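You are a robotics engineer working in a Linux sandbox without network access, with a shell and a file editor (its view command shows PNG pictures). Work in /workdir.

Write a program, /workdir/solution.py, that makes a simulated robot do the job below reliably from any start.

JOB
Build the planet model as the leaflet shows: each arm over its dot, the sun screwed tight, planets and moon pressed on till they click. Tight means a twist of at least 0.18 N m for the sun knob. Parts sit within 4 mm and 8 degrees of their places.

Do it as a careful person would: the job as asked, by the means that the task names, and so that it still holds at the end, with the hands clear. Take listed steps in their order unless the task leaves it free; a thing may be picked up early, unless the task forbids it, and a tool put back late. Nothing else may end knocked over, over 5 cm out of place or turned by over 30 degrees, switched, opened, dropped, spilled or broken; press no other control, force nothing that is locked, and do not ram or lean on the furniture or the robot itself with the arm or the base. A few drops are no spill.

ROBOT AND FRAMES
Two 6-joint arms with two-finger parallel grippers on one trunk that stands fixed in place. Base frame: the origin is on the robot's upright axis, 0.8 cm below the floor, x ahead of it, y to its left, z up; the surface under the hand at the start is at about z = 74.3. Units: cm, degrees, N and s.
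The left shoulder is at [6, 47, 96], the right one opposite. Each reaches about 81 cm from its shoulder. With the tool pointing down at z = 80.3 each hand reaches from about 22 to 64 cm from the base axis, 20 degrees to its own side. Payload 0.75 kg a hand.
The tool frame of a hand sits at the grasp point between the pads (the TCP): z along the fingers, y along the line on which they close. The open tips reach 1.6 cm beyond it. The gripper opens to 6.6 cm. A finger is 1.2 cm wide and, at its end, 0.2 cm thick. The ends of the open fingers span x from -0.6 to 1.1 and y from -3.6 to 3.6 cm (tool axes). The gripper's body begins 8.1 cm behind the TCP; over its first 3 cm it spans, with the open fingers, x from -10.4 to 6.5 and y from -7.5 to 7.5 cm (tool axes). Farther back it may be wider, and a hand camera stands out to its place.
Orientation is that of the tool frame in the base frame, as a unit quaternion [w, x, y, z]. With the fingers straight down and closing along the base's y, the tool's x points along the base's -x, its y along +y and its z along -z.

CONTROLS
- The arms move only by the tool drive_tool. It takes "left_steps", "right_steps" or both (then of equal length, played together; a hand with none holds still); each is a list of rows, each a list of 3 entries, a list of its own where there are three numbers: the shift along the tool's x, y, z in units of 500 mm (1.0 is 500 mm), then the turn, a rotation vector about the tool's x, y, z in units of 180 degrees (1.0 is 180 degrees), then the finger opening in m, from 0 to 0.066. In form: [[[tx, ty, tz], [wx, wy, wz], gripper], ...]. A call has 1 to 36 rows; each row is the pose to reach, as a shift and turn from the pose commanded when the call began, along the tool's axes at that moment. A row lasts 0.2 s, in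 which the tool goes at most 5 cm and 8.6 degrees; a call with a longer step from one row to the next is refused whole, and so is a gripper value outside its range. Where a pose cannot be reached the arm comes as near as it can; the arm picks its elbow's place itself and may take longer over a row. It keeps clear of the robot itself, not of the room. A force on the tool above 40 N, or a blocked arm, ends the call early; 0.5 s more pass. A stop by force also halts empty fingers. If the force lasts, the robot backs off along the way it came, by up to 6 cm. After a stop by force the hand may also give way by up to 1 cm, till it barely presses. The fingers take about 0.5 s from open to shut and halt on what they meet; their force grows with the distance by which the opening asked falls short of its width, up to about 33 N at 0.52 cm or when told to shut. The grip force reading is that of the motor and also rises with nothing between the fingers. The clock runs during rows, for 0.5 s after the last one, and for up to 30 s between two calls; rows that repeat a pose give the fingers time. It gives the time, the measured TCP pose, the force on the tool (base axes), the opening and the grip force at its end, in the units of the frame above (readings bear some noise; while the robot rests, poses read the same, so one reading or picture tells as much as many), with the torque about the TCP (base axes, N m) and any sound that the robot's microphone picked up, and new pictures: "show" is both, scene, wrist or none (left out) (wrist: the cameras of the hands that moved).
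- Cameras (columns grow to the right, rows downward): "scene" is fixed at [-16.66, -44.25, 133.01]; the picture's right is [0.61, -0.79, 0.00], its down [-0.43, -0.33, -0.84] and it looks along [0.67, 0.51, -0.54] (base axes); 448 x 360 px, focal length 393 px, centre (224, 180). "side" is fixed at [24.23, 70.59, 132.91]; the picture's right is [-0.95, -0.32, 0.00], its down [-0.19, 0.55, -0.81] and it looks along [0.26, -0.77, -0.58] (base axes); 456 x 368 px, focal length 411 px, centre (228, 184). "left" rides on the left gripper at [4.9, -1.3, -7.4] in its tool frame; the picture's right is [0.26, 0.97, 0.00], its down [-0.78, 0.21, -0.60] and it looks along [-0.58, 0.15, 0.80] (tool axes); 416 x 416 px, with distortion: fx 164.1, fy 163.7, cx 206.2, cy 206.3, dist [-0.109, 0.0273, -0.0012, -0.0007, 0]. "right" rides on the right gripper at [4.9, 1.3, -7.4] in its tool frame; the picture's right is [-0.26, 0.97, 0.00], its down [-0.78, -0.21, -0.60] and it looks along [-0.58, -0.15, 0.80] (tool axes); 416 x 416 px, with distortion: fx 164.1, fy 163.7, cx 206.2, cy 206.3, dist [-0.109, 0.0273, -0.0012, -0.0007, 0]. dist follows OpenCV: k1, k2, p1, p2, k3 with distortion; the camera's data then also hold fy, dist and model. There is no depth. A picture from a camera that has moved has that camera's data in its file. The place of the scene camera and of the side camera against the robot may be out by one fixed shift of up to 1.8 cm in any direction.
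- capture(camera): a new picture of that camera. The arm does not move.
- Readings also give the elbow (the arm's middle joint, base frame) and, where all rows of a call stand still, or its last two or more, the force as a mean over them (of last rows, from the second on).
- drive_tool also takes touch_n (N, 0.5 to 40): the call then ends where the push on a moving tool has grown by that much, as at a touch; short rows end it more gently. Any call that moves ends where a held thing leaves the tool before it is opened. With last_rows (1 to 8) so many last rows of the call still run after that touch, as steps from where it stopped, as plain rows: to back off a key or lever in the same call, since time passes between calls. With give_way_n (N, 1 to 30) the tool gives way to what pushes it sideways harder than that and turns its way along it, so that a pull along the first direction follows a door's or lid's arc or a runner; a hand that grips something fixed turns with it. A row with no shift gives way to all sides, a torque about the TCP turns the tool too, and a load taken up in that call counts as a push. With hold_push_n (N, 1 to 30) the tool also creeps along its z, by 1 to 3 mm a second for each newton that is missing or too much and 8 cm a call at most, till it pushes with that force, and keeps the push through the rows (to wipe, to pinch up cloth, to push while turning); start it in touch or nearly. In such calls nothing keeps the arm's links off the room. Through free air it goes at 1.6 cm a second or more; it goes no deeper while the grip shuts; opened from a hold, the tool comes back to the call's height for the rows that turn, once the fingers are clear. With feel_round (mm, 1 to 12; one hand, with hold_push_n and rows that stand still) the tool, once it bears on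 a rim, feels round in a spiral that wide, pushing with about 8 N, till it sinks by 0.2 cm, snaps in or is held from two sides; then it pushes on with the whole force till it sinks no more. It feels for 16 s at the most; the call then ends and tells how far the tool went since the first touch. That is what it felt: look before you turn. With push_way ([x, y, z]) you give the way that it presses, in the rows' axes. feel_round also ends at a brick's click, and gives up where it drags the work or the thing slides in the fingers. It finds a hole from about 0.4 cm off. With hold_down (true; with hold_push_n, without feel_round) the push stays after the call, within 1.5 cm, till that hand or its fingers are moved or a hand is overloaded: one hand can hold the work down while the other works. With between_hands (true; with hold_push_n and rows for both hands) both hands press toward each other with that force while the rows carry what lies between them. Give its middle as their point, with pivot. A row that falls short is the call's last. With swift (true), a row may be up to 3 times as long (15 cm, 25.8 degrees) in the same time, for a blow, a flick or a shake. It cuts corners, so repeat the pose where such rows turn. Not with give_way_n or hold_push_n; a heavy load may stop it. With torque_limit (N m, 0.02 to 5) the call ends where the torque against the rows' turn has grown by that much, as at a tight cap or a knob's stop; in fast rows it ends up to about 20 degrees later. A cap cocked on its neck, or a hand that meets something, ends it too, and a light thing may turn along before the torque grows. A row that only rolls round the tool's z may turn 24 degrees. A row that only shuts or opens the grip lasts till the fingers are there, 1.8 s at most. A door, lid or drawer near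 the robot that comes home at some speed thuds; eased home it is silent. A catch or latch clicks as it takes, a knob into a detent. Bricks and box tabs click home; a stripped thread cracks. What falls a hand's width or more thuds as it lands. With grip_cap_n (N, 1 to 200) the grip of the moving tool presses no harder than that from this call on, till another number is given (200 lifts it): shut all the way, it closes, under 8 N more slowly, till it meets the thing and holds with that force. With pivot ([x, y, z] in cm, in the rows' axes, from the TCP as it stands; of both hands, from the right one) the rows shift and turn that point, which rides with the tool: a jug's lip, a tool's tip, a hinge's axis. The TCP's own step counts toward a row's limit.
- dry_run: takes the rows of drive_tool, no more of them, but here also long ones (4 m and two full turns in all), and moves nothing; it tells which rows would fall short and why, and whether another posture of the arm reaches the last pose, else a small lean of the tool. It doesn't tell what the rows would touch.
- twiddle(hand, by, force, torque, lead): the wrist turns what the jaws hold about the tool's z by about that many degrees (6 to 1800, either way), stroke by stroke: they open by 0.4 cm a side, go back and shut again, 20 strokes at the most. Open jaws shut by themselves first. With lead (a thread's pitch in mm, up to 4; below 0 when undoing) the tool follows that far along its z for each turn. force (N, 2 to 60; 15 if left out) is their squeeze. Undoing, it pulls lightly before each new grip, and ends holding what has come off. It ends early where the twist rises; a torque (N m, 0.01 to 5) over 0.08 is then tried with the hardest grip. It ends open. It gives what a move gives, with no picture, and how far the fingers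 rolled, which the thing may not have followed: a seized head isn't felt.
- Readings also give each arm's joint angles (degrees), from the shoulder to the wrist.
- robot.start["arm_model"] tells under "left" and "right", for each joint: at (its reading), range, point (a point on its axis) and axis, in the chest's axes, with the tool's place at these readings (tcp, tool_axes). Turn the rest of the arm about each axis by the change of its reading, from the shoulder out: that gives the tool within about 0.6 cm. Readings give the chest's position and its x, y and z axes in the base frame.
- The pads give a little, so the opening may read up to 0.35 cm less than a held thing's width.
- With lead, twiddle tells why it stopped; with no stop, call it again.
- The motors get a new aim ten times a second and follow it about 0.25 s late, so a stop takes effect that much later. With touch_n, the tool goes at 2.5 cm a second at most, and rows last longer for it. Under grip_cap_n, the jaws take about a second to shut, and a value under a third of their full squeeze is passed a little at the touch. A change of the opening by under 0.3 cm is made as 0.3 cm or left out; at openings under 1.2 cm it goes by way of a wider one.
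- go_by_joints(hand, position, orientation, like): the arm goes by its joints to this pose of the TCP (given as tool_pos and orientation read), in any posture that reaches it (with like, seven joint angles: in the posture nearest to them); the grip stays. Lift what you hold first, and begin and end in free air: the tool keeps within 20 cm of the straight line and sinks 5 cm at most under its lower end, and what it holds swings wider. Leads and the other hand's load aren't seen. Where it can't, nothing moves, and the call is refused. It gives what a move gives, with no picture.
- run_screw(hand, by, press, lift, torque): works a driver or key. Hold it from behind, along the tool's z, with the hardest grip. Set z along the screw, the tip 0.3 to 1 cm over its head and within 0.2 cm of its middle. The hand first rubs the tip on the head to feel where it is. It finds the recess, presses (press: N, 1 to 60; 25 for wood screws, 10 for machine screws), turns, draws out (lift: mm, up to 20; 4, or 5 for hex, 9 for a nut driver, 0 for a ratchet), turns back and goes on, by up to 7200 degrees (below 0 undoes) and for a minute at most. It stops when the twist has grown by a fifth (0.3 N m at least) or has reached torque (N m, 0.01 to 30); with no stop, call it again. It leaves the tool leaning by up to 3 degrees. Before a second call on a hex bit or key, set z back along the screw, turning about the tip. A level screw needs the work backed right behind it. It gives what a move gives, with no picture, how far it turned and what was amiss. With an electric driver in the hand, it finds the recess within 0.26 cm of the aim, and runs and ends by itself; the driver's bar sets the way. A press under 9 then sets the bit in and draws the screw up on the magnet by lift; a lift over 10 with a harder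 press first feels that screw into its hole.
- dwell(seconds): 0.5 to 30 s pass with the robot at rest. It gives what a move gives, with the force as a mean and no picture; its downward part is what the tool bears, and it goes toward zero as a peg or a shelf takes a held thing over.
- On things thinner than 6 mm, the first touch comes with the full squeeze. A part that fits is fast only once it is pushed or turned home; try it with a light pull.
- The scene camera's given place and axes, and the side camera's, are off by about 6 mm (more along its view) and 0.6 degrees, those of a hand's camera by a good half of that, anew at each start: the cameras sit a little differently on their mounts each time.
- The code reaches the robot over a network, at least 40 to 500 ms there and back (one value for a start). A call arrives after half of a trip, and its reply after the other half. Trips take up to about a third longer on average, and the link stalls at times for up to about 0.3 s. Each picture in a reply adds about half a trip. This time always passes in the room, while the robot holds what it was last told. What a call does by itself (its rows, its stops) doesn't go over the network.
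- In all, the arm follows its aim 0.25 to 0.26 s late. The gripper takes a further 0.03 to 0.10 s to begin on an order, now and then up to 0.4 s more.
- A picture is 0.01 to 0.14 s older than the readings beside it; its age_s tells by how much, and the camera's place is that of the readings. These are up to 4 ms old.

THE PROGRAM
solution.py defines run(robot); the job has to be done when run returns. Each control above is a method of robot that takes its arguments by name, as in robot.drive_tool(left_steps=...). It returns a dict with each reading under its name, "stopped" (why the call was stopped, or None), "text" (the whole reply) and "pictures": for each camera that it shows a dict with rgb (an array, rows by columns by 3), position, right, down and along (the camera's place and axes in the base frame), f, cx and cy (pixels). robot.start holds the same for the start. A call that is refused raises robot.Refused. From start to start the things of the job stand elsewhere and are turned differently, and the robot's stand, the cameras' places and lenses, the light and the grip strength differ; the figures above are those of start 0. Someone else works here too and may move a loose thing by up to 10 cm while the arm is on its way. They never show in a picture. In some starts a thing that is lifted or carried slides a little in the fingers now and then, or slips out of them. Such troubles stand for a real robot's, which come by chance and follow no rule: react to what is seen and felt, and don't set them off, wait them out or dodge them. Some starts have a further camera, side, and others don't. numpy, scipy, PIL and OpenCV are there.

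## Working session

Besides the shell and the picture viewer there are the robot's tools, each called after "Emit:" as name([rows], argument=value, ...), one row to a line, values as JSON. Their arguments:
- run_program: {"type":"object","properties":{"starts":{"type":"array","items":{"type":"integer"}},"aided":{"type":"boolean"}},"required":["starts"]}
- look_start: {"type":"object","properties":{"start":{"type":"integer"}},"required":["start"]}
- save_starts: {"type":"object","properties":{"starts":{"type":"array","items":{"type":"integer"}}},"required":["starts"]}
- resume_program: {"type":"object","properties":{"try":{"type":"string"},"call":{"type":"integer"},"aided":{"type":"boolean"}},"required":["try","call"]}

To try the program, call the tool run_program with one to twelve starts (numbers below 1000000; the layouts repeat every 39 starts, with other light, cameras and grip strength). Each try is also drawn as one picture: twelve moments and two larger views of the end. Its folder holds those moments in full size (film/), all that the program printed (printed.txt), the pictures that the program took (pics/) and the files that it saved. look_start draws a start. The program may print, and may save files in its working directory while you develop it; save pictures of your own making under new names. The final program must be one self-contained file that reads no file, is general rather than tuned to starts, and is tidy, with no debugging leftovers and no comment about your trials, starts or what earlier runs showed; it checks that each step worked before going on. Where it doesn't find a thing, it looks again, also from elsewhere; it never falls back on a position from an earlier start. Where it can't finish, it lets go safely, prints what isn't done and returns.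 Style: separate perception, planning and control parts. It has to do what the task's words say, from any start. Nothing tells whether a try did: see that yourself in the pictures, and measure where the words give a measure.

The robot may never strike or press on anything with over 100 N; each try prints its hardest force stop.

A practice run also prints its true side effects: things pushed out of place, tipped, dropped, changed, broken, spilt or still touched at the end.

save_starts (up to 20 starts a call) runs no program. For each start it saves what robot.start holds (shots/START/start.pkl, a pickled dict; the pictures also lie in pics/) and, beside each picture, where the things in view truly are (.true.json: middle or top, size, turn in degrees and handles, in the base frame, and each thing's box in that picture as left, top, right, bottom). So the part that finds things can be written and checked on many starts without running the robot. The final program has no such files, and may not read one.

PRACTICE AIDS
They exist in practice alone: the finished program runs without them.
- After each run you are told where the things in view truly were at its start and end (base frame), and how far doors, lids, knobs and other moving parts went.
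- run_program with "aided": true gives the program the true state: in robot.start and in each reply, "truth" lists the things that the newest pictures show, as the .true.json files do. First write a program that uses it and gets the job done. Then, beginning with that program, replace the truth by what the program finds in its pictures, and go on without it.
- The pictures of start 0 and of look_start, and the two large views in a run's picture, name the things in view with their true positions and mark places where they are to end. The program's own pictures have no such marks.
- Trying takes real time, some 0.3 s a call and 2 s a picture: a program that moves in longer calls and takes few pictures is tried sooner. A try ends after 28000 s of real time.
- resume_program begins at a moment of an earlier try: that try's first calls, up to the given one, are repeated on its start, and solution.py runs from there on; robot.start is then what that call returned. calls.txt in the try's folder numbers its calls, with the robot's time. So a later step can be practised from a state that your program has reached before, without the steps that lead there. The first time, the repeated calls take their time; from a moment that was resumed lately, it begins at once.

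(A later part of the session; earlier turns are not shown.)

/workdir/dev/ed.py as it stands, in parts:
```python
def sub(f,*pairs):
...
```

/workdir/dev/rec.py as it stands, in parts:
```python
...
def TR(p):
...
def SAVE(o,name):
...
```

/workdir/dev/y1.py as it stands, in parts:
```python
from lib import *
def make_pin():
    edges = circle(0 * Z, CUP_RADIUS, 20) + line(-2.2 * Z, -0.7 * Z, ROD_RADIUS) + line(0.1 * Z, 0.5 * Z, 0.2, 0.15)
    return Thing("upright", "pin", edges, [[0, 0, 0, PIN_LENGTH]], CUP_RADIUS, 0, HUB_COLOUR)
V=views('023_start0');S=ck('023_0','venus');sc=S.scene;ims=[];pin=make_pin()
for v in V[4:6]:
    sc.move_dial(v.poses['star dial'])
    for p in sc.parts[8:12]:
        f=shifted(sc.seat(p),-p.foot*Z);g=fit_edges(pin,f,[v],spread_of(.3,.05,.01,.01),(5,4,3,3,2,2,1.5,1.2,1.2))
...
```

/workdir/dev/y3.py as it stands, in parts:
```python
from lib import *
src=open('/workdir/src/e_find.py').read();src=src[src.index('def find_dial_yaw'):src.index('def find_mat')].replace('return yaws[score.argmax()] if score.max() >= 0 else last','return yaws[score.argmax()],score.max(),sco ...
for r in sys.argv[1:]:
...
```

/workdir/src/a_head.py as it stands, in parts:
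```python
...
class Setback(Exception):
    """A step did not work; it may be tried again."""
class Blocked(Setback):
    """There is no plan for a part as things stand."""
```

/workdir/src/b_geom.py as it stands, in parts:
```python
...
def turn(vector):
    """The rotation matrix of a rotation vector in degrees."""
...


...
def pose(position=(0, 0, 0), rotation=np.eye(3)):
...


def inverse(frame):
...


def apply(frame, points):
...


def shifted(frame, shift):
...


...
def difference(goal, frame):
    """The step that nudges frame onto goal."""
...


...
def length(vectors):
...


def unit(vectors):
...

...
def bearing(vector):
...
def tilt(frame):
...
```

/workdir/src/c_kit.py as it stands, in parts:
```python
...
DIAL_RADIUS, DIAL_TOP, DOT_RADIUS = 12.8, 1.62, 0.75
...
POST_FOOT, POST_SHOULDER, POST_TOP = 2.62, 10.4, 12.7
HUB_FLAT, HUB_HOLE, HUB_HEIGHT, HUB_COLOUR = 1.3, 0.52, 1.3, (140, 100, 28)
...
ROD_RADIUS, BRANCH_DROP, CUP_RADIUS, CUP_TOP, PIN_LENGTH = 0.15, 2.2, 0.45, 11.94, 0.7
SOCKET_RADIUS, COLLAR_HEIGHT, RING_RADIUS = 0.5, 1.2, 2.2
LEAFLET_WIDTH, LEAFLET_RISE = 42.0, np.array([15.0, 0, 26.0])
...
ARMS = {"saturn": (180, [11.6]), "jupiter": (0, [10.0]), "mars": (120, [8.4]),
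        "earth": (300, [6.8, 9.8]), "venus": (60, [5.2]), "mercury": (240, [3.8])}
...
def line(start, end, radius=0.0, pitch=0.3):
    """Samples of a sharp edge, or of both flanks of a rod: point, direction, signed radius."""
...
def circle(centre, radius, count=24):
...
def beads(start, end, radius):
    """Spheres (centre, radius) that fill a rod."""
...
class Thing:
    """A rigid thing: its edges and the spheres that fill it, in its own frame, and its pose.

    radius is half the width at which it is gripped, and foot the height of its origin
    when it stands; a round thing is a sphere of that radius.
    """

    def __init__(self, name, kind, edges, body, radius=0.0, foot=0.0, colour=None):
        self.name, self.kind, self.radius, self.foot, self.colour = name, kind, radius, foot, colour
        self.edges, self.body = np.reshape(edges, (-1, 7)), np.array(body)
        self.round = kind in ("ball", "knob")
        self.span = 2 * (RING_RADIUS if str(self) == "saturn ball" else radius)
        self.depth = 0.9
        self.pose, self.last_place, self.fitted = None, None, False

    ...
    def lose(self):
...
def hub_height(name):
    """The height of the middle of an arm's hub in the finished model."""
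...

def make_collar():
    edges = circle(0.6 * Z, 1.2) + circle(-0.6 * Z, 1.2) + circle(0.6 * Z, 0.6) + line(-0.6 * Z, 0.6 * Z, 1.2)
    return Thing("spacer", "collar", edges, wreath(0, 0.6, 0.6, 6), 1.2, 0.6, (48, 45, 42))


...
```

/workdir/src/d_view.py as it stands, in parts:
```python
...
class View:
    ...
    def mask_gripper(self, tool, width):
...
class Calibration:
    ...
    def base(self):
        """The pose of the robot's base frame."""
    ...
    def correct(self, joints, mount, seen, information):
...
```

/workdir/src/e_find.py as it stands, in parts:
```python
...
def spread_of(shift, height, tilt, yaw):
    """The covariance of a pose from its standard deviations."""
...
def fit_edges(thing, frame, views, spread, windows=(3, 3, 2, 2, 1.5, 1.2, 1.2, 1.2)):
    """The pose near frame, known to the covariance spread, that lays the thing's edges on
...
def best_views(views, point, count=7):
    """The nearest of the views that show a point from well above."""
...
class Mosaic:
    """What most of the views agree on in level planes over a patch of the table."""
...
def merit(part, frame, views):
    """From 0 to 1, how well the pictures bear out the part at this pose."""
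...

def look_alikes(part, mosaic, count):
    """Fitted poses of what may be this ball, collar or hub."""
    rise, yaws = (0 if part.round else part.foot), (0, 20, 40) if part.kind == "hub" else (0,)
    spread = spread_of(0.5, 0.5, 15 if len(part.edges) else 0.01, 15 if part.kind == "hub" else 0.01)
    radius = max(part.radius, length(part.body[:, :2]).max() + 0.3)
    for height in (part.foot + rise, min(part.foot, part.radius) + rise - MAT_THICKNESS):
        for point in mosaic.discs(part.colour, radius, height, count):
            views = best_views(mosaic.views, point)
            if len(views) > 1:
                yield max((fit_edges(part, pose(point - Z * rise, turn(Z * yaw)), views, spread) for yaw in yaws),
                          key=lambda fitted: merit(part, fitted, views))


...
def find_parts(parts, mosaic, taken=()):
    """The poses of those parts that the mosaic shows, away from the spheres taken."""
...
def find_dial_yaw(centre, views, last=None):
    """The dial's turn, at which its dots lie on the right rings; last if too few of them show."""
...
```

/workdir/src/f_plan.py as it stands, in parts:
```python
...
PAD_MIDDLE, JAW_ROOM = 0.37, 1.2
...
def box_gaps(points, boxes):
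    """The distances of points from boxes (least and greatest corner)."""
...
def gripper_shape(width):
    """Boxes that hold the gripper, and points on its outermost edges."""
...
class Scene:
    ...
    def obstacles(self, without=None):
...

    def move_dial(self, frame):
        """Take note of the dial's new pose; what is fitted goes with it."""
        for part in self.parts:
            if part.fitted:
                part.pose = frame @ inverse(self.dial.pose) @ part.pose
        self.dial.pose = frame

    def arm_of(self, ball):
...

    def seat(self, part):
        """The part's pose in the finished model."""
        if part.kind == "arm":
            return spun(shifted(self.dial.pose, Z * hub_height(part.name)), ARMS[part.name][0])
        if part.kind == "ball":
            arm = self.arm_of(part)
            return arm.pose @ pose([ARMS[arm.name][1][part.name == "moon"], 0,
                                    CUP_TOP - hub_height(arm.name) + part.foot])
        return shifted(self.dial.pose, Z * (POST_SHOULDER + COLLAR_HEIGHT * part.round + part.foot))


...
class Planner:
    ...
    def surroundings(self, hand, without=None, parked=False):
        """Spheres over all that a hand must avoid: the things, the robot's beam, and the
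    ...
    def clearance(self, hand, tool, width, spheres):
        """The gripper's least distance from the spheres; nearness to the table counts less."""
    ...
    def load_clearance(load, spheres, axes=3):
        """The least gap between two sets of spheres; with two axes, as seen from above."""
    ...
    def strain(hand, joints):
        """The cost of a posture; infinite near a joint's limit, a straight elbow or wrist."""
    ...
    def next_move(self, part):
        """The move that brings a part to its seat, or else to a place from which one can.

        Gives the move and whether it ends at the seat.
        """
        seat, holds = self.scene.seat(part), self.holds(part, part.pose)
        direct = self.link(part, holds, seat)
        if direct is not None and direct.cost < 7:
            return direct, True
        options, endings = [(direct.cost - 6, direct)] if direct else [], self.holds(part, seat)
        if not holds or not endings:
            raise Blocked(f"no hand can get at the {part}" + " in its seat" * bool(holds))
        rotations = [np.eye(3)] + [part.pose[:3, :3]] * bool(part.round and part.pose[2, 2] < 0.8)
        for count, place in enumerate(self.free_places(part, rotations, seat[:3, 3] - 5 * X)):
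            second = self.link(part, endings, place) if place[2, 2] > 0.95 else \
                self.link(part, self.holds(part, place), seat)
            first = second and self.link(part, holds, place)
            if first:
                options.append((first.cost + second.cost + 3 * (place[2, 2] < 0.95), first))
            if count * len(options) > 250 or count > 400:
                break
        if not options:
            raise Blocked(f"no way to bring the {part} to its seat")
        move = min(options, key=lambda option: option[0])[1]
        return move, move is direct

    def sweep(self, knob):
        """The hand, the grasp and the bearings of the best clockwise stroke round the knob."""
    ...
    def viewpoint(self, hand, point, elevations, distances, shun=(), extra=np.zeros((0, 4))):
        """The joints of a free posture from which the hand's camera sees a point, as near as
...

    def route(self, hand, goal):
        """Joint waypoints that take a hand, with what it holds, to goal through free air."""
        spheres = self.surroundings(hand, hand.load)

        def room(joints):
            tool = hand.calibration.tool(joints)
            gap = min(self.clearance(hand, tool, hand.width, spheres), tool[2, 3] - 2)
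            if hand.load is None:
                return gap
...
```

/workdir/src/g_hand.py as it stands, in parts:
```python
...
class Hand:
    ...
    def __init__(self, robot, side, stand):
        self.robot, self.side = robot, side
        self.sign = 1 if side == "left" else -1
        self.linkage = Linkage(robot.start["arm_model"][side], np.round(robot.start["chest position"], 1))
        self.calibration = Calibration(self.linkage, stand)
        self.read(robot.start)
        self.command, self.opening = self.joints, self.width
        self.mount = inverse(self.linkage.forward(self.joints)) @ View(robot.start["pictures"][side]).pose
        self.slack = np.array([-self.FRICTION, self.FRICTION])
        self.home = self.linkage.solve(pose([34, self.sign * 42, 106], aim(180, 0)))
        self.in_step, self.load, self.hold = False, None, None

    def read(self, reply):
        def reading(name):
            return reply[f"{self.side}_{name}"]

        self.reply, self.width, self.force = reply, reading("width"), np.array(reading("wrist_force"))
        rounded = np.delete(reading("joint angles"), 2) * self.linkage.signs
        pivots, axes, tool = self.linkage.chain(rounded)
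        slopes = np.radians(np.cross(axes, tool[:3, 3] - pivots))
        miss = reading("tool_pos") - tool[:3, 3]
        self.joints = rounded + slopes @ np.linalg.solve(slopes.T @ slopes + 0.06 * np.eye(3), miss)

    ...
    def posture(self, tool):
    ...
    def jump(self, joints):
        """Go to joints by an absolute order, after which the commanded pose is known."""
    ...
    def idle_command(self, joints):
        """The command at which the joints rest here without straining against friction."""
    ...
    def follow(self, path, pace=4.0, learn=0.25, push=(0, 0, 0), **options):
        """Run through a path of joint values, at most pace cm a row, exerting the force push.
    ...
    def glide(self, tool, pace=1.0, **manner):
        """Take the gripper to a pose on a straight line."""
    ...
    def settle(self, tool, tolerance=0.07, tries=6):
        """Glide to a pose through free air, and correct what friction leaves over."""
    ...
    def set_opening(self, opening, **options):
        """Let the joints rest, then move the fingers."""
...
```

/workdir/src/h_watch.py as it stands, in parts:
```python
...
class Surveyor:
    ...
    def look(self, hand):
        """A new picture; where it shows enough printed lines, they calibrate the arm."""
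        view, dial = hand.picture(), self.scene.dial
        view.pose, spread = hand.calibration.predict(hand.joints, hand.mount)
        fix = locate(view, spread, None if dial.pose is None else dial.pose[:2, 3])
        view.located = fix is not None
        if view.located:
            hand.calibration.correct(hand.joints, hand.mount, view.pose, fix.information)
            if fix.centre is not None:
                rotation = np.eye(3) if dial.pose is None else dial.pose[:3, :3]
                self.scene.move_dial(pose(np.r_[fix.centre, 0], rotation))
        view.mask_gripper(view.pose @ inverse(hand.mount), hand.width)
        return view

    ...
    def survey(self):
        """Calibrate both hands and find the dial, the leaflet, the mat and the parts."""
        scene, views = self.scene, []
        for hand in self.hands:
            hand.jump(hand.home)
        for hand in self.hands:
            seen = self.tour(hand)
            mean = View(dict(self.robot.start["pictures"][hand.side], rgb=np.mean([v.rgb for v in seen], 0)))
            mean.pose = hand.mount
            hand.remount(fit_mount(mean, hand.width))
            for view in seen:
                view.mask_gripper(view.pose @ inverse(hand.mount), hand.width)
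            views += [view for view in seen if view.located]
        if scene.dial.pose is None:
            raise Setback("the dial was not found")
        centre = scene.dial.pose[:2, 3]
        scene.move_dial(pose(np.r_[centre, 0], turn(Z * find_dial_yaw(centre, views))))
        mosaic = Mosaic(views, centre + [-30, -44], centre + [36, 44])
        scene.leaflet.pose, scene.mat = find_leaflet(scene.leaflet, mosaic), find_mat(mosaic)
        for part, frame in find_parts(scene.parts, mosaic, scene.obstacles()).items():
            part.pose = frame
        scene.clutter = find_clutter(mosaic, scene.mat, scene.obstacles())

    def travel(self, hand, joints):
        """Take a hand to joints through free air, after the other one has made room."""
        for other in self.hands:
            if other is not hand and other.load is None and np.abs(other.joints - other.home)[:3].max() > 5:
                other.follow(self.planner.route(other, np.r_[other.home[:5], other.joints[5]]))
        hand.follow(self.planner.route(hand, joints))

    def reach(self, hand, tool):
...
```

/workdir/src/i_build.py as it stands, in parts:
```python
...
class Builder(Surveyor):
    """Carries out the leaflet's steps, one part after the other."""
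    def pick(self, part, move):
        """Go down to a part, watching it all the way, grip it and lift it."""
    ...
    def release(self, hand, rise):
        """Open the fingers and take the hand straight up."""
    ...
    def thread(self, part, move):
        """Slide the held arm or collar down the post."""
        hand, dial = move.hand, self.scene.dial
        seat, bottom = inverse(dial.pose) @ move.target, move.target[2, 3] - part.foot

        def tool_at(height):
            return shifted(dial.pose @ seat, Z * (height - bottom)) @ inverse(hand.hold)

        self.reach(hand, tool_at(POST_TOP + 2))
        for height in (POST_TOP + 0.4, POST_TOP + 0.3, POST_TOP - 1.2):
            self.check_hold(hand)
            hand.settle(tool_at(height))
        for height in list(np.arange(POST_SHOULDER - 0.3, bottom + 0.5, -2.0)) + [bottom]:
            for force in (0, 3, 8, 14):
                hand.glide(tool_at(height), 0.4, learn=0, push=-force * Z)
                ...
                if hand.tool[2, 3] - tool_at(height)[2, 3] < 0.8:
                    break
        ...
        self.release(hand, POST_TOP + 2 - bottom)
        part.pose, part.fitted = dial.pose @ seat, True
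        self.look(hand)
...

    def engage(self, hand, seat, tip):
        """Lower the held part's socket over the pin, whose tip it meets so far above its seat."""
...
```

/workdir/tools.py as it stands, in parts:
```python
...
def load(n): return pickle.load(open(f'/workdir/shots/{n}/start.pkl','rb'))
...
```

```bash
cd /workdir/dev && python3 - <<'E'
from ed import *
sub('c_kit.py','''def make_collar():''','''def make_pin():
    """The top of an arm, with its origin where a ball comes to sit."""
    edges = circle(0 * Z, CUP_RADIUS, 20) + line(-2.2 * Z, -0.7 * Z, ROD_RADIUS, 0.5)
    return Thing("upright", "pin", edges, [[0, 0, 0, PIN_LENGTH]], CUP_RADIUS, 0, HUB_COLOUR)


def make_collar():''',
'self.pose, self.last_place, self.fitted = None, None, False','self.pose, self.last_place, self.fitted, self.fast = None, None, False, False',
'''    when it stands; a round thing is a sphere of that radius.
''','''    when it stands; a round thing is a sphere of that radius. A part is fitted when it
    is on the model, and fast once it has been pushed or screwed home.
''')
sub('e_find.py','''def look_alikes(''','''def find_pin(hub, offset, views):
    """The pose of the pin at this offset from a hub, whose play lets it swing and droop; or None."""
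    pin = make_pin()
    guesses = [hub @ pose(rotation=turn([0, droop, np.degrees(aside / offset[0])])) @ pose(offset)
               for droop, aside in product(np.arange(-0.5, 3.6, 0.5), np.arange(-0.6, 0.61, 0.1))]
    guess = max(guesses, key=lambda frame: merit(pin, frame, views))
    frame = fit_edges(pin, guess, views, spread_of(0.1, 0.05, 0.01, 0.01), (1.5, 1.2, 1.2, 1.2))
    D('  pin', difference(frame, hub @ pose(offset)), 'merit %.2f' % merit(pin, frame, views), [view.index for view in views]) #D
    return frame if merit(pin, frame, views) > 0.45 else None


def look_alikes(''')
sub('f_plan.py','''    def move_dial(''','''    def grounded(self, part, frame):
        """A part's pose as it was seen, made to rest on the mat or the dial if it is well inside them."""
        place = frame[:3, 3]
        beyond_dial = length(place[:2] - self.dial.pose[:2, 3]) - DIAL_RADIUS
        beyond_mat = np.maximum(self.mat[0] - place, place - self.mat[1])[:2].max()
        rotation = frame[:3, :3] if part.kind == "arm" else np.eye(3)
        height = DIAL_TOP * (beyond_dial < 0) + part.foot + part.radius * length(rotation[2, :2])
        if beyond_mat > -0.7 or abs(place[2] - height) > 0.6:
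            return frame
        return pose(np.r_[place[:2], height], rotation)

    def move_dial(''',
'''    def seat(self, part):''','''    def pin_offset(self, ball):
        """Where a ball's pin is on its arm."""
        arm = self.arm_of(ball)
        return np.array([ARMS[arm.name][1][ball.name == "moon"], 0, CUP_TOP - hub_height(arm.name)])

    def seat(self, part):''',
'''            arm = self.arm_of(part)
            return arm.pose @ pose([ARMS[arm.name][1][part.name == "moon"], 0,
                                    CUP_TOP - hub_height(arm.name) + part.foot])
''','''            return self.arm_of(part).pose @ pose(self.pin_offset(part) + Z * part.foot)
''',
'''    def route(''','''    def peeks(self, hand, tool, point):
        """Two poses near tool from which the camera sees a point past the fingers and their load."""
        spheres, offers = self.surroundings(hand, hand.load), []
        for shift in product(np.arange(-4, 4.1), np.arange(-4, 4.1), [0]):
            near = shifted(tool, shift)
            eye = apply(near, hand.mount[:3, 3])
            sight = np.array(beads(point + 2 * unit(eye - point), eye, 0.6))
            if (self.strain(hand, hand.calibration.joints(near)) < np.inf
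                    and box_gaps(apply(inverse(near), sight[:, :3]), gripper_shape(round(hand.width, 1))[0]).min() > 0.6
                    and self.load_clearance(sight, np.r_[spheres, hand.load.spheres(near @ hand.hold)]) > 0
                    and self.clearance(hand, near, hand.width, spheres) > 0.8):
                offers.append((length(shift), unit(eye - point), near))
        pairs = [(min(length(p - q), 0.35) - 0.03 * (a + b), [first, second])
                 for (a, p, first), (b, q, second) in product(offers, offers)]
        return max(pairs, key=lambda pair: pair[0], default=(0, [tool]))[1]

    def route(''')
sub('g_hand.py','''        self.reply, self.width, self.force = reply, reading("width"), np.array(reading("wrist_force"))
''','''        self.reply, self.width, self.force = reply, reading("width"), np.array(reading("wrist_force"))
        self.clicked |= any(sound in str(reply.get("heard")) for sound in ("snap", "click"))
        if reply.get("heard") or reply.get("stopped"): D('  !!', reply.get("heard"), reply.get("stopped")) #D
''','''        self.sign = 1 if side == "left" else -1
''','''        self.sign, self.clicked = 1 if side == "left" else -1, False
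''')
sub('h_watch.py','''        view.located = fix is not None
        if view.located:
            hand.calibration.correct(hand.joints, hand.mount, view.pose, fix.information)
            if fix.centre is not None:
                rotation = np.eye(3) if dial.pose is None else dial.pose[:3, :3]
                self.scene.move_dial(pose(np.r_[fix.centre, 0], rotation))
        view.mask_gripper(view.pose @ inverse(hand.mount), hand.width)
''','''        view.located = fix is not None
        view.mask_gripper(view.pose @ inverse(hand.mount), hand.width)
        if view.located:
            hand.calibration.correct(hand.joints, hand.mount, view.pose, fix.information)
            if fix.centre is not None:
                yaw = find_dial_yaw(fix.centre, [view], 0 if dial.pose is None else bearing(dial.pose[:3, 0]))
                self.scene.move_dial(pose(np.r_[fix.centre, 0], turn(Z * yaw)))
''','find_dial_yaw(centre, views)','find_dial_yaw(centre, best_views(views, np.r_[centre, 0]))',
'            part.pose = frame\n','            part.pose = scene.grounded(part, frame)\n',
'''    def travel(''','''    def views_of(self, point, count, distances=(14, 18, 23, 29)):
        """Located pictures of a point from different sides, taken by the nearer hand."""
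        hand = min(self.hands, key=lambda hand: length(apply(hand.calibration.base(), hand.linkage.shoulder) - point))
        hand.opening, views = 6.6, []
        self.make_room(hand)
        for _ in range(count):
            joints = self.planner.viewpoint(hand, point, (50, 62), distances, [unit(point - v.position) for v in views])
            if joints is not None:
                self.travel(hand, joints)
                views.append(self.look(hand))
        return [view for view in views if view.located]

    def search(self, part):
        """Look for a part where it last was, then all over the table."""
        scene, centre, views = self.scene, self.scene.dial.pose[:3, 3], []
        last = centre if part.last_place is None else part.last_place * [1, 1, 0]
        patches = [centre + [x, y, 0] for x, y in product((-12, 14), (-30, -11, 11, 30))]
        for point in [last] + sorted(patches, key=lambda patch: length(patch - last)):
            views += self.views_of(point, 4)
            mosaic = Mosaic(views[-4:], point[:2] - 17, point[:2] + 17)
            missing = [other for other in scene.parts if other.pose is None]
            for found, frame in find_parts(missing, mosaic, scene.obstacles()).items():
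                found.pose = scene.grounded(found, frame)
                D('  found', found, frame[:3, 3], last, 'tilt %.0f' % tilt(frame), TR(found), [view.index for view in views]) #D
            if part.pose is not None:
                return
        raise Blocked(f"the {part} is nowhere to be seen")

    def make_room(self, hand):
        """Park the other hand."""
        for other in self.hands:
            if other is not hand and other.load is None and np.abs(other.joints - other.home)[:3].max() > 5:
                other.follow(self.planner.route(other, np.r_[other.home[:5], other.joints[5]]))

    def travel(''',
'''        """Take a hand to joints through free air, after the other one has made room."""
        for other in self.hands:
            if other is not hand and other.load is None and np.abs(other.joints - other.home)[:3].max() > 5:
                other.follow(self.planner.route(other, np.r_[other.home[:5], other.joints[5]]))
''','''        """Take a hand to joints through free air."""
        self.make_room(hand)
''')
s=open('/workdir/src/i_build.py').read()
s+='''
    def start_screw(self, knob, move):
        """Set the held knob on the tip of the post."""
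        hand, seat = move.hand, inverse(self.scene.dial.pose) @ move.target
        self.reach(hand, shifted(move.target, 3.5 * Z) @ inverse(hand.hold))
        self.engage(hand, lambda: self.scene.dial.pose @ seat, 1.1)
        self.release(hand, 4)
        knob.fitted = True

    def tighten(self, knob):
        """Turn the knob clockwise, stroke by stroke, until the twist stops the hand.

        It counts as tight only when a fresh, slow stroke is stopped at once.
        """
        dial, bottom = self.scene.dial, self.scene.seat(knob)[2, 3]
        knob.depth = 0.2
        hand, grasp, angles = self.planner.sweep(knob)

        def knob_at(angle):
            return pose(np.r_[dial.pose[:2, 3], knob.pose[2, 3]], turn(Z * angle))

        def circle_round(bearings, grip, **manner):
            hand.follow([hand.posture(knob_at(angle) @ grip) for angle in bearings], **manner)

        middle, hand.opening = len(angles) // 2, knob.span + JAW_ROOM
        self.reach(hand, shifted(knob_at(angles[middle]) @ grasp, 4 * Z))
        self.look(hand)
        hand.settle(knob_at(angles[middle]) @ grasp, 0.2)
        circle_round(angles[middle::-1], grasp)
        for turned in range(0, 10 * 360, angles[0] - angles[-1]):
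            self.look(hand)
            hand.settle(knob_at(angles[0]) @ grasp, 0.12, 3)
            hand.set_opening(0)
            if hand.width < knob.radius:
                knob.lose()
                raise Setback(f"the {knob} is not on the post")
            grip = inverse(knob_at(angles[0])) @ hand.tool
            slow = np.linspace(angles[0], angles[4], 10)[1:]
            for bearings in [angles[1:]] if turned else [slow, angles[5:]]:
                try:
                    circle_round(bearings, grip, learn=0, push=-4 * Z, torque_limit=0.22)
                except Setback as stop:
                    D('  turned', turned, bearings is slow, hand.reply[hand.side + '_torque'], TR(knob), TR(dial)) #D
                    knob.fast = bearings is slow and "torque" in str(stop)
                    hand.set_opening(knob.span + JAW_ROOM)
                    return self.recover()
            knob.pose[2, 3] = max(knob.pose[2, 3] - SCREW_PITCH * (angles[0] - angles[-1]) / 360, bottom)
            hand.set_opening(knob.span + JAW_ROOM)
            circle_round(angles[-2::-1], grasp)
        raise Setback(f"the {knob} does not get tight")

    def press(self, ball, move):
        """Find the held ball's pin, set the ball on it and press till it clicks."""
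        hand, scene, views = move.hand, self.scene, []
        above = shifted(move.target, 4.5 * Z) @ inverse(hand.hold)
        for tool in self.planner.peeks(hand, above, move.target[:3, 3] - Z * ball.foot):
            self.reach(hand, tool)
            views.append(self.look(hand))
        pin = find_pin(scene.arm_of(ball).pose, scene.pin_offset(ball), views)
        if pin is None:
            raise Setback(f"the pin for the {ball} is not to be seen")
        seat, hand.clicked = pose(pin[:3, 3] + PIN_LENGTH * (pin[:3, 2] - Z) + Z * ball.foot, move.target[:3, :3]), False
        hand.glide(above)
        self.engage(hand, lambda: seat, PIN_LENGTH)
        for force in np.arange(6, 23, 2.0):
            if hand.clicked:
                break
            hand.glide(seat @ inverse(hand.hold), learn=0, push=-force * Z)
            D('  push', force, difference(hand.tool @ hand.hold, seat), hand.force, hand.width) #D
        self.release(hand, 4)
        ball.pose, ball.fitted, ball.fast = seat, hand.clicked, hand.clicked
        self.look(hand)
        D('  end', TR(ball), TR(scene.dial)) #D

    def recover(self):
        """After a setback, take note of what was dropped and bring the hands clear."""
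        for hand in self.hands:
            if hand.load is not None and hand.width < hand.load.radius:
                hand.load.pose = hand.tool @ hand.hold
                hand.load.lose()
                hand.load = None
            for _ in range(12):
                higher = hand.calibration.joints(shifted(hand.tool, 1.5 * Z))
                if hand.tool[2, 3] > POST_TOP + 6 or self.planner.strain(hand, higher) == np.inf:
                    break
                hand.follow([higher], learn=0)
            if not hand.in_step:
                hand.jump(hand.idle_command(hand.joints))

    def advance(self, part):
        """Take the next step that a part needs."""
        if part.fitted:
            return self.tighten(part)
        if part.pose is None:
            self.search(part)
        move, final = self.planner.next_move(part)
        D(part, move.hand.side, 'lean %.0f yb %.0f cost %.1f' % (np.degrees(np.arcsin(move.grasp[2, 0])), bearing(move.grasp[:, 1]), move.cost), final, move.hand.reply['clock']) #D
        if move.hand.load is None:
            self.pick(part, move)
        steps = {"arm": self.thread, "collar": self.thread, "knob": self.start_screw, "ball": self.press}
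        (steps[part.kind] if final else self.set_down)(part, move)

    def fit(self, part):
        """Bring a part to its seat and make it fast, trying again after setbacks."""
        for _ in range(12):
            try:
                self.advance(part)
            except Blocked:
                raise
            except Setback as setback:
                print(f"Setback: {setback}")
                SAVE(self, f'{part.name}{part.kind}{_}') #D
                self.recover()
            if part.fast:
                return
        raise Blocked(f"the {part} could not be fitted")

    def build(self):
        self.survey()
        for part in self.scene.parts:
            SAVE(self, part.name + part.kind) #D
            self.fit(part)


def run(robot):
    builder = Builder(robot)
    try:
        builder.build()
    except Setback as setback:
        print(f"Stopped: {setback}")
    undone = [str(part) for part in builder.scene.parts if not part.fast]
    print("Not done: " + ", ".join(undone) if undone else "The planet model is built.")
'''
s=s.replace("part.pose, part.fitted = dial.pose @ seat, True","part.pose, part.fitted, part.fast = dial.pose @ seat, True, True")
open('/workdir/src/i_build.py','w').write(s)
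sub('c_kit.py','SOCKET_RADIUS, COLLAR_HEIGHT, RING_RADIUS = 0.5, 1.2, 2.2','SOCKET_RADIUS, COLLAR_HEIGHT, RING_RADIUS, SCREW_PITCH = 0.5, 1.2, 2.2, 0.1')
sub('f_plan.py','''        seat, holds = self.scene.seat(part), self.holds(part, part.pose)
''','''        holds = [(0, hand, inverse(hand.hold), [(0, part.pose, hand.joints)]) for hand in self.hands if hand.load is part]
        seat, holds = self.scene.seat(part), holds or self.holds(part, part.pose)
''')
E
echo > x_0.py; cd ..; sed -i '/^def bring/,/S.set_down/d' dev/x_common.py; sh mk.sh dev/x_0.py
```

```text
(no output)
```

Emit:
run_program(starts=[1,2,3,4,5,8,9,10], aided=true)

```text
start 1: the program ran to its end; ended at 433 s after 349 calls; force stops 0; side effects: planets collar is still touched; picture: runs/024_start1/film.png
truly, at the start (base frame, cm): star dial middle [54.4, 8.8, 79.9], turned -91.0 degrees; saturn arm middle [39.6, 32.8, 78.5], turned -91.0 degrees; jupiter arm middle [38.4, -14.9, 77.8], turned -91.0 degrees; mars arm middle [57.0, 36.1, 77.2], turned -95.0 degrees; earth arm middle [37.5, 14.5, 76.2], turned 71.0 degrees; venus arm middle [51.7, 33.7, 75.9], turned -91.0 degrees; mercury arm middle [47.7, -8.9, 75.3], turned -149.0 degrees; spacer collar middle [44.8, 26.0, 74.1], turned -171.0 degrees; saturn ball middle [67.1, 36.2, 75.0], turned -91.0 degrees; jupiter ball middle [54.2, -24.4, 75.3], turned 163.0 degrees; mars ball middle [47.3, 34.4, 74.6], turned -64.0 degrees; earth ball middle [47.5, -24.1, 74.7], turned 38.0 degrees; moon ball middle [59.9, -6.9, 74.4], turned -8.0 degrees; venus ball middle [51.1, 40.1, 74.7], turned 5.0 degrees; mercury ball middle [63.1, -11.6, 74.5], turned -21.0 degrees; sun knob middle [39.3, -3.0, 75.7], turned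 -91.0 degrees
truly, at the end (base frame, cm): star dial middle [54.2, 8.9, 79.9], turned -91.0 degrees; saturn arm middle [54.4, 14.3, 81.1], turned 89.0 degrees; jupiter arm middle [54.3, 4.4, 81.8], turned -88.0 degrees; mars arm middle [57.5, 10.8, 82.4], turned 29.0 degrees; earth arm middle [50.3, 6.8, 83.1], turned -151.0 degrees; venus arm middle [56.1, 7.8, 83.7], turned -31.0 degrees; mercury arm middle [52.9, 9.7, 84.4], turned 150.0 degrees; spacer collar middle [54.2, 9.1, 92.7], turned 142.0 degrees; saturn ball middle [67.1, 36.2, 75.0], turned -91.0 degrees; jupiter ball middle [54.2, -24.4, 75.3], turned 163.0 degrees; mars ball middle [47.3, 34.4, 74.6], turned -64.0 degrees; earth ball middle [47.5, -24.1, 74.7], turned 38.0 degrees; moon ball middle [59.9, -6.8, 74.4], turned -8.0 degrees; venus ball middle [51.1, 40.1, 74.7], turned 5.0 degrees; mercury ball middle [63.1, -11.6, 74.5], turned -21.0 degrees; sun knob middle [39.3, -3.0, 75.7], turned -91.0 degrees

start 2: the program ran to its end; ended at 599 s after 349 calls; force stops 0; side effects: planets collar is still touched; picture: runs/024_start2/film.png
truly, at the start (base frame, cm): star dial middle [51.5, -4.8, 81.5], turned -87.0 degrees; saturn arm middle [35.0, 18.0, 80.2], turned -87.0 degrees; jupiter arm middle [36.5, -28.3, 79.3], turned -81.0 degrees; mars arm middle [40.9, 19.4, 78.9], turned -87.0 degrees; earth arm middle [43.2, -29.3, 78.2], turned -87.0 degrees; venus arm middle [46.9, 19.8, 77.6], turned -87.0 degrees; mercury arm middle [49.1, -27.5, 76.9], turned -87.0 degrees; spacer collar middle [34.9, 6.9, 75.8], turned 86.0 degrees; saturn ball middle [61.6, 25.6, 76.7], turned -96.0 degrees; jupiter ball middle [60.1, -30.5, 77.0], turned 5.0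 degrees; mars ball middle [58.8, 14.8, 76.3], turned -132.0 degrees; earth ball middle [52.4, -33.4, 76.4], turned -165.0 degrees; moon ball middle [50.5, -39.9, 75.2], turned 31.0 degrees; venus ball middle [34.3, -8.6, 76.4], turned 31.0 degrees; mercury ball middle [52.0, -21.4, 76.2], turned -88.0 degrees; sun knob middle [33.5, -14.2, 77.4], turned -120.0 degrees
truly, at the end (base frame, cm): star dial middle [51.5, -4.9, 81.5], turned -87.0 degrees; saturn arm middle [51.2, 0.5, 82.8], turned 93.0 degrees; jupiter arm middle [51.8, -9.4, 83.5], turned -87.0 degrees; mars arm middle [54.7, -2.8, 84.1], turned 33.0 degrees; earth arm middle [47.8, -7.3, 84.7], turned -147.0 degrees; venus arm middle [53.5, -5.8, 85.4], turned -26.0 degrees; mercury arm middle [50.2, -4.2, 86.0], turned 154.0 degrees; spacer collar middle [51.4, -4.8, 94.4], turned 59.0 degrees; saturn ball middle [61.6, 25.6, 76.7], turned -96.0 degrees; jupiter ball middle [60.1, -30.5, 77.0], turned 5.0 degrees; mars ball middle [58.8, 14.8, 76.3], turned -132.0 degrees; earth ball middle [52.4, -33.4, 76.4], turned -165.0 degrees; moon ball middle [50.5, -39.9, 75.2], turned 31.0 degrees; venus ball middle [34.4, -8.6, 76.4], turned 31.0 degrees; mercury ball middle [52.0, -21.4, 76.2], turned -88.0 degrees; sun knob middle [33.5, -14.2, 77.4], turned -120.0 degrees

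start 3: the program ran to its end; ended at 1149 s after 654 calls; force stops 0; side effects: planets venus is still touched; planets sun is still touched; picture: runs/024_start3/film.png
truly, at the start (base frame, cm): star dial middle [54.3, 0.3, 80.4], turned -84.0 degrees; saturn arm middle [44.8, 32.3, 78.9], turned -175.0 degrees; jupiter arm middle [41.6, -25.3, 78.4], turned -84.0 degrees; mars arm middle [42.2, 23.9, 77.8], turned -84.0 degrees; earth arm middle [47.6, -24.6, 77.1], turned -84.0 degrees; venus arm middle [59.9, 22.6, 76.5], turned 98.0 degrees; mercury arm middle [57.2, -22.5, 75.8], turned -145.0 degrees; spacer collar middle [61.7, 35.2, 74.7], turned -155.0 degrees; saturn ball middle [56.3, 29.5, 75.6], turned 98.0 degrees; jupiter ball middle [69.0, -15.8, 75.9], turned 161.0 degrees; mars ball middle [47.9, 18.0, 75.2], turned 126.0 degrees; earth ball middle [56.6, -16.1, 75.3], turned 145.0 degrees; moon ball middle [38.0, -26.1, 74.9], turned 148.0 degrees; venus ball middle [36.2, 18.6, 75.3], turned 105.0 degrees; mercury ball middle [63.1, -19.2, 75.1], turned 50.0 degrees; sun knob middle [38.5, -10.4, 76.3], turned -27.0 degrees
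truly, at the end (base frame, cm): star dial middle [52.5, 1.6, 80.4], turned -78.0 degrees; saturn arm middle [51.4, 6.8, 81.7], turned 102.0 degrees; jupiter arm middle [53.3, -2.9, 82.3], turned -79.0 degrees; mars arm middle [55.3, 4.1, 83.0], turned 41.0 degrees; earth arm middle [49.1, -1.4, 83.6], turned -139.0 degrees; venus arm middle [54.5, 0.9, 84.2], turned -19.0 degrees; mercury arm middle [51.1, 2.0, 84.9], turned 161.0 degrees; spacer collar middle [52.5, 1.6, 85.1], turned 137.0 degrees; saturn ball middle [56.3, 29.5, 75.6], turned 98.0 degrees; jupiter ball middle [68.9, -15.8, 75.9], turned 161.0 degrees; mars ball middle [47.9, 18.1, 75.2], turned 126.0 degrees; earth ball middle [56.6, -16.1, 75.3], turned 145.0 degrees; moon ball middle [38.0, -26.1, 74.9], turned 148.0 degrees; venus ball middle [57.4, -0.1, 87.3], turned 20.0 degrees; mercury ball middle [63.1, -19.2, 75.1], turned 50.0 degrees; sun knob middle [52.5, 1.6, 87.8], turned -133.0 degrees

start 4: the program ran to its end; ended at 1057 s after 687 calls; force stops 0; side effects: planets venus is still touched; planets sun is still touched; picture: runs/024_start4/film.png
truly, at the start (base frame, cm): star dial middle [47.8, 3.9, 81.5], turned -95.0 degrees; saturn arm middle [34.5, 28.8, 80.1], turned -95.0 degrees; jupiter arm middle [27.1, -13.1, 79.3], turned -93.0 degrees; mars arm middle [40.6, 29.4, 78.8], turned -95.0 degrees; earth arm middle [37.1, -15.5, 77.8], turned -91.0 degrees; venus arm middle [52.6, 32.5, 77.5], turned 161.0 degrees; mercury arm middle [50.5, -19.6, 76.9], turned -103.0 degrees; spacer collar middle [52.8, 20.4, 75.7], turned -70.0 degrees; saturn ball middle [62.2, 35.1, 76.6], turned 111.0 degrees; jupiter ball middle [42.7, -28.6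, 76.9], turned -122.0 degrees; mars ball middle [52.5, 26.2, 76.2], turned 78.0 degrees; earth ball middle [55.2, -23.0, 76.4], turned 114.0 degrees; moon ball middle [62.3, -13.7, 75.2], turned 166.0 degrees; venus ball middle [31.0, 16.3, 76.3], turned -50.0 degrees; mercury ball middle [55.4, -12.4, 76.1], turned 121.0 degrees; sun knob middle [28.9, 5.9, 77.3], turned 164.0 degrees
truly, at the end (base frame, cm): star dial middle [45.8, 5.6, 81.5], turned -96.0 degrees; saturn arm middle [46.4, 10.9, 82.7], turned 84.0 degrees; jupiter arm middle [45.3, 1.0, 83.4], turned -96.0 degrees; mars arm middle [49.2, 7.1, 84.0], turned 24.0 degrees; earth arm middle [41.7, 3.8, 84.7], turned -156.0 degrees; venus arm middle [47.6, 4.3, 85.3], turned -36.0 degrees; mercury arm middle [44.6, 6.4, 85.9], turned 144.0 degrees; spacer collar middle [45.8, 5.6, 86.1], turned -12.0 degrees; saturn ball middle [62.2, 35.2, 76.6], turned 111.0 degrees; jupiter ball middle [42.7, -28.5, 76.9], turned -122.0 degrees; mars ball middle [52.5, 26.2, 76.2], turned 78.0 degrees; earth ball middle [55.2, -22.9, 76.4], turned 114.0 degrees; moon ball middle [62.3, -13.7, 75.2], turned 166.0 degrees; venus ball middle [50.0, 2.5, 88.2], turned -142.0 degrees; mercury ball middle [55.4, -12.4, 76.1], turned 121.0 degrees; sun knob middle [45.8, 5.6, 88.9], turned 141.0 degrees

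start 5: the program ran to its end; ended at 1055 s after 657 calls; force stops 0; side effects: planets venus is still touched; picture: runs/024_start5/film.png
truly, at the start (base frame, cm): star dial middle [48.1, 3.7, 79.9], turned -89.0 degrees; saturn arm middle [32.3, 27.0, 78.5], turned -89.0 degrees; jupiter arm middle [33.1, -20.7, 77.9], turned -89.0 degrees; mars arm middle [38.3, 28.3, 77.3], turned -89.0 degrees; earth arm middle [39.1, -20.5, 76.6], turned -89.0 degrees; venus arm middle [57.6, 31.3, 76.0], turned 150.0 degrees; mercury arm middle [50.5, -25.0, 75.3], turned -72.0 degrees; spacer collar middle [50.9, 28.9, 74.2], turned -89.0 degrees; saturn ball middle [30.6, 13.9, 75.0], turned -104.0 degrees; jupiter ball middle [58.0, -20.3, 75.4], turned -12.0 degrees; mars ball middle [44.0, 22.1, 74.6], turned -79.0 degrees; earth ball middle [63.1, -25.1, 74.8], turned -168.0 degrees; moon ball middle [32.5, -4.1, 74.4], turned 92.0 degrees; venus ball middle [48.4, 33.9, 74.7], turned 155.0 degrees; mercury ball middle [42.2, -29.0, 74.5], turned -65.0 degrees; sun knob middle [33.5, -8.7, 75.7], turned -89.0 degrees
truly, at the end (base frame, cm): star dial middle [47.3, 4.2, 79.9], turned -88.0 degrees; saturn arm middle [47.2, 9.6, 81.2], turned 91.0 degrees; jupiter arm middle [47.5, -0.3, 81.8], turned -89.0 degrees; mars arm middle [50.6, 6.2, 82.4], turned 31.0 degrees; earth arm middle [43.5, 1.9, 83.1], turned -148.0 degrees; venus arm middle [49.2, 3.2, 83.7], turned -29.0 degrees; mercury arm middle [46.0, 4.9, 84.4], turned 151.0 degrees; spacer collar middle [47.4, 4.1, 84.5], turned -147.0 degrees; saturn ball middle [30.6, 14.0, 75.0], turned -104.0 degrees; jupiter ball middle [58.0, -20.3, 75.4], turned -12.0 degrees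; mars ball middle [43.9, 22.2, 74.6], turned -79.0 degrees; earth ball middle [63.0, -25.1, 74.8], turned -168.0 degrees; moon ball middle [32.5, -4.0, 74.4], turned 92.0 degrees; venus ball middle [51.9, 1.7, 86.7], turned 78.0 degrees; mercury ball middle [42.2, -29.0, 74.5], turned -65.0 degrees; sun knob middle [47.3, 4.2, 87.3], turned 173.0 degrees

start 8: the program ran to its end; ended at 797 s after 498 calls; force stops 0; side effects: none; picture: runs/024_start8/film.png
truly, at the start (base frame, cm): star dial middle [46.9, -7.2, 80.4], turned -86.0 degrees; saturn arm middle [31.3, 18.3, 78.9], turned -89.0 degrees; jupiter arm middle [30.7, -23.8, 78.2], turned 88.0 degrees; mars arm middle [40.4, 20.8, 77.8], turned -33.0 degrees; earth arm middle [39.1, -31.7, 77.1], turned -86.0 degrees; venus arm middle [41.4, 10.3, 76.5], turned 95.0 degrees; mercury arm middle [45.5, -26.3, 75.8], turned 119.0 degrees; spacer collar middle [46.3, 11.5, 74.7], turned 54.0 degrees; saturn ball middle [54.6, 25.1, 75.6], turned 109.0 degrees; jupiter ball middle [40.5, -40.8, 75.9], turned 162.0 degrees; mars ball middle [53.3, 10.7, 75.2], turned -86.0 degrees; earth ball middle [30.3, -8.9, 75.3], turned -101.0 degrees; moon ball middle [34.8, -37.2, 74.9], turned 105.0 degrees; venus ball middle [27.2, 13.7, 75.3], turned 86.0 degrees; mercury ball middle [61.1, -30.1, 75.0], turned -9.0 degrees; sun knob middle [27.4, 1.1, 76.3], turned 93.0 degrees
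truly, at the end (base frame, cm): star dial middle [46.9, -7.1, 80.4], turned -86.0 degrees; saturn arm middle [46.6, -1.8, 81.7], turned 94.0 degrees; jupiter arm middle [47.2, -11.7, 82.3], turned -86.0 degrees; mars arm middle [50.0, -5.0, 83.0], turned 34.0 degrees; earth arm middle [43.2, -9.7, 83.6], turned -146.0 degrees; venus arm middle [48.8, -8.1, 84.3], turned -26.0 degrees; mercury arm middle [45.5, -6.5, 84.9], turned 153.0 degrees; spacer collar middle [46.3, 11.5, 74.7], turned 54.0 degrees; saturn ball middle [54.6, 25.1, 75.6], turned 109.0 degrees; jupiter ball middle [40.5, -40.8, 75.9], turned 162.0 degrees; mars ball middle [55.8, 17.1, 75.2], turned -87.0 degrees; earth ball middle [30.3, -8.9, 75.3], turned -101.0 degrees; moon ball middle [34.8, -37.2, 74.9], turned 105.0 degrees; venus ball middle [27.2, 13.7, 75.3], turned 86.0 degrees; mercury ball middle [61.1, -30.1, 75.0], turned -9.0 degrees; sun knob middle [27.4, 1.1, 76.3], turned 93.0 degrees

start 9: the program ran to its end; ended at 957 s after 544 calls; force stops 0; side effects: none; picture: runs/024_start9/film.png
truly, at the start (base frame, cm): star dial middle [47.2, 5.2, 80.3], turned -91.0 degrees; saturn arm middle [29.4, 24.4, 78.7], turned -107.0 degrees; jupiter arm middle [30.4, -16.4, 78.1], turned -114.0 degrees; mars arm middle [38.2, 33.5, 77.7], turned 72.0 degrees; earth arm middle [37.3, -18.6, 77.0], turned -91.0 degrees; venus arm middle [46.8, 30.7, 76.4], turned 24.0 degrees; mercury arm middle [47.3, -16.7, 75.7], turned 59.0 degrees; spacer collar middle [48.8, 36.4, 74.6], turned -137.0 degrees; saturn ball middle [58.6, 34.7, 75.5], turned 99.0 degrees; jupiter ball middle [52.9, -27.5, 75.8], turned 120.0 degrees; mars ball middle [57.6,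 28.1, 75.1], turned -131.0 degrees; earth ball middle [53.1, -17.8, 75.2], turned -63.0 degrees; moon ball middle [31.5, 0.4, 74.8], turned 178.0 degrees; venus ball middle [31.9, 11.4, 75.2], turned -46.0 degrees; mercury ball middle [42.2, -26.8, 74.9], turned 155.0 degrees; sun knob middle [28.3, 6.0, 76.2], turned 2.0 degrees
truly, at the end (base frame, cm): star dial middle [46.4, 5.3, 80.3], turned -89.0 degrees; saturn arm middle [46.4, 10.7, 81.6], turned 91.0 degrees; jupiter arm middle [46.5, 0.8, 82.2], turned -89.0 degrees; mars arm middle [49.7, 7.2, 82.9], turned 30.0 degrees; earth arm middle [42.6, 3.1, 83.5], turned -150.0 degrees; venus arm middle [48.3, 4.3, 84.2], turned -30.0 degrees; mercury arm middle [45.2, 6.1, 84.8], turned 150.0 degrees; spacer collar middle [46.4, 5.3, 85.0], turned 134.0 degrees; saturn ball middle [58.6, 34.7, 75.5], turned 99.0 degrees; jupiter ball middle [52.9, -27.5, 75.8], turned 120.0 degrees; mars ball middle [57.6, 28.1, 75.1], turned -131.0 degrees; earth ball middle [53.0, -17.8, 75.2], turned -63.0 degrees; venus ball middle [31.9, 11.4, 75.2], turned -45.0 degrees; mercury ball middle [42.2, -26.8, 74.9], turned 155.0 degrees; sun knob middle [46.4, 5.3, 87.7], turned -26.0 degrees; green project board middle [45.0, 5.3, 73.9], turned -91.0 degrees

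start 10: the program ran to its end; ended at 1230 s after 741 calls; force stops 0; side effects: none; picture: runs/024_start10/film.png
truly, at the start (base frame, cm): star dial middle [51.4, 5.3, 80.3], turned 2.0 degrees; saturn arm middle [36.3, 28.8, 78.9], turned -96.0 degrees; jupiter arm middle [31.0, -18.6, 78.3], turned -96.0 degrees; mars arm middle [42.4, 29.2, 77.7], turned -96.0 degrees; earth arm middle [39.3, -25.8, 76.7], turned 170.0 degrees; venus arm middle [48.3, 28.7, 76.4], turned -96.0 degrees; mercury arm middle [51.2, -14.2, 75.7], turned 145.0 degrees; spacer collar middle [53.6, 24.5, 74.6], turned -120.0 degrees; saturn ball middle [56.1, 31.7, 75.4], turned -20.0 degrees; jupiter ball middle [55.2, -22.3, 75.7], turned 176.0 degrees; mars ball middle [45.6, 38.1, 75.0], turned -176.0 degrees; earth ball middle [35.6, -15.3, 75.2], turned 55.0 degrees; moon ball middle [59.6, -30.0, 74.8], turned -112.0 degrees; venus ball middle [40.7, 37.8, 75.1], turned -110.0 degrees; mercury ball middle [44.9, -13.3, 74.9], turned 32.0 degrees; sun knob middle [29.9, 1.3, 76.1], turned 89.0 degrees
truly, at the end (base frame, cm): star dial middle [50.8, 5.0, 80.3], turned 2.0 degrees; saturn arm middle [45.5, 4.8, 81.6], turned -178.0 degrees; jupiter arm middle [55.4, 5.1, 82.2], turned 2.0 degrees; mars arm middle [48.8, 8.2, 82.8], turned 123.0 degrees; earth arm middle [53.2, 1.2, 83.5], turned -58.0 degrees; venus arm middle [51.8, 6.9, 84.1], turned 62.0 degrees; mercury arm middle [50.1, 3.7, 84.8], turned -118.0 degrees; spacer collar middle [50.9, 5.0, 84.9], turned -125.0 degrees; saturn ball middle [56.1, 31.7, 75.4], turned -20.0 degrees; jupiter ball middle [55.2, -22.3, 75.7], turned 176.0 degrees; mars ball middle [45.6, 38.1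, 75.0], turned -176.0 degrees; earth ball middle [29.1, -20.1, 75.2], turned -164.0 degrees; moon ball middle [59.6, -30.0, 74.8], turned -112.0 degrees; venus ball middle [53.2, 9.6, 87.1], turned 7.0 degrees; mercury ball middle [49.0, 1.6, 87.0], turned -11.0 degrees; sun knob middle [50.8, 5.0, 87.7], turned 16.0 degrees
```

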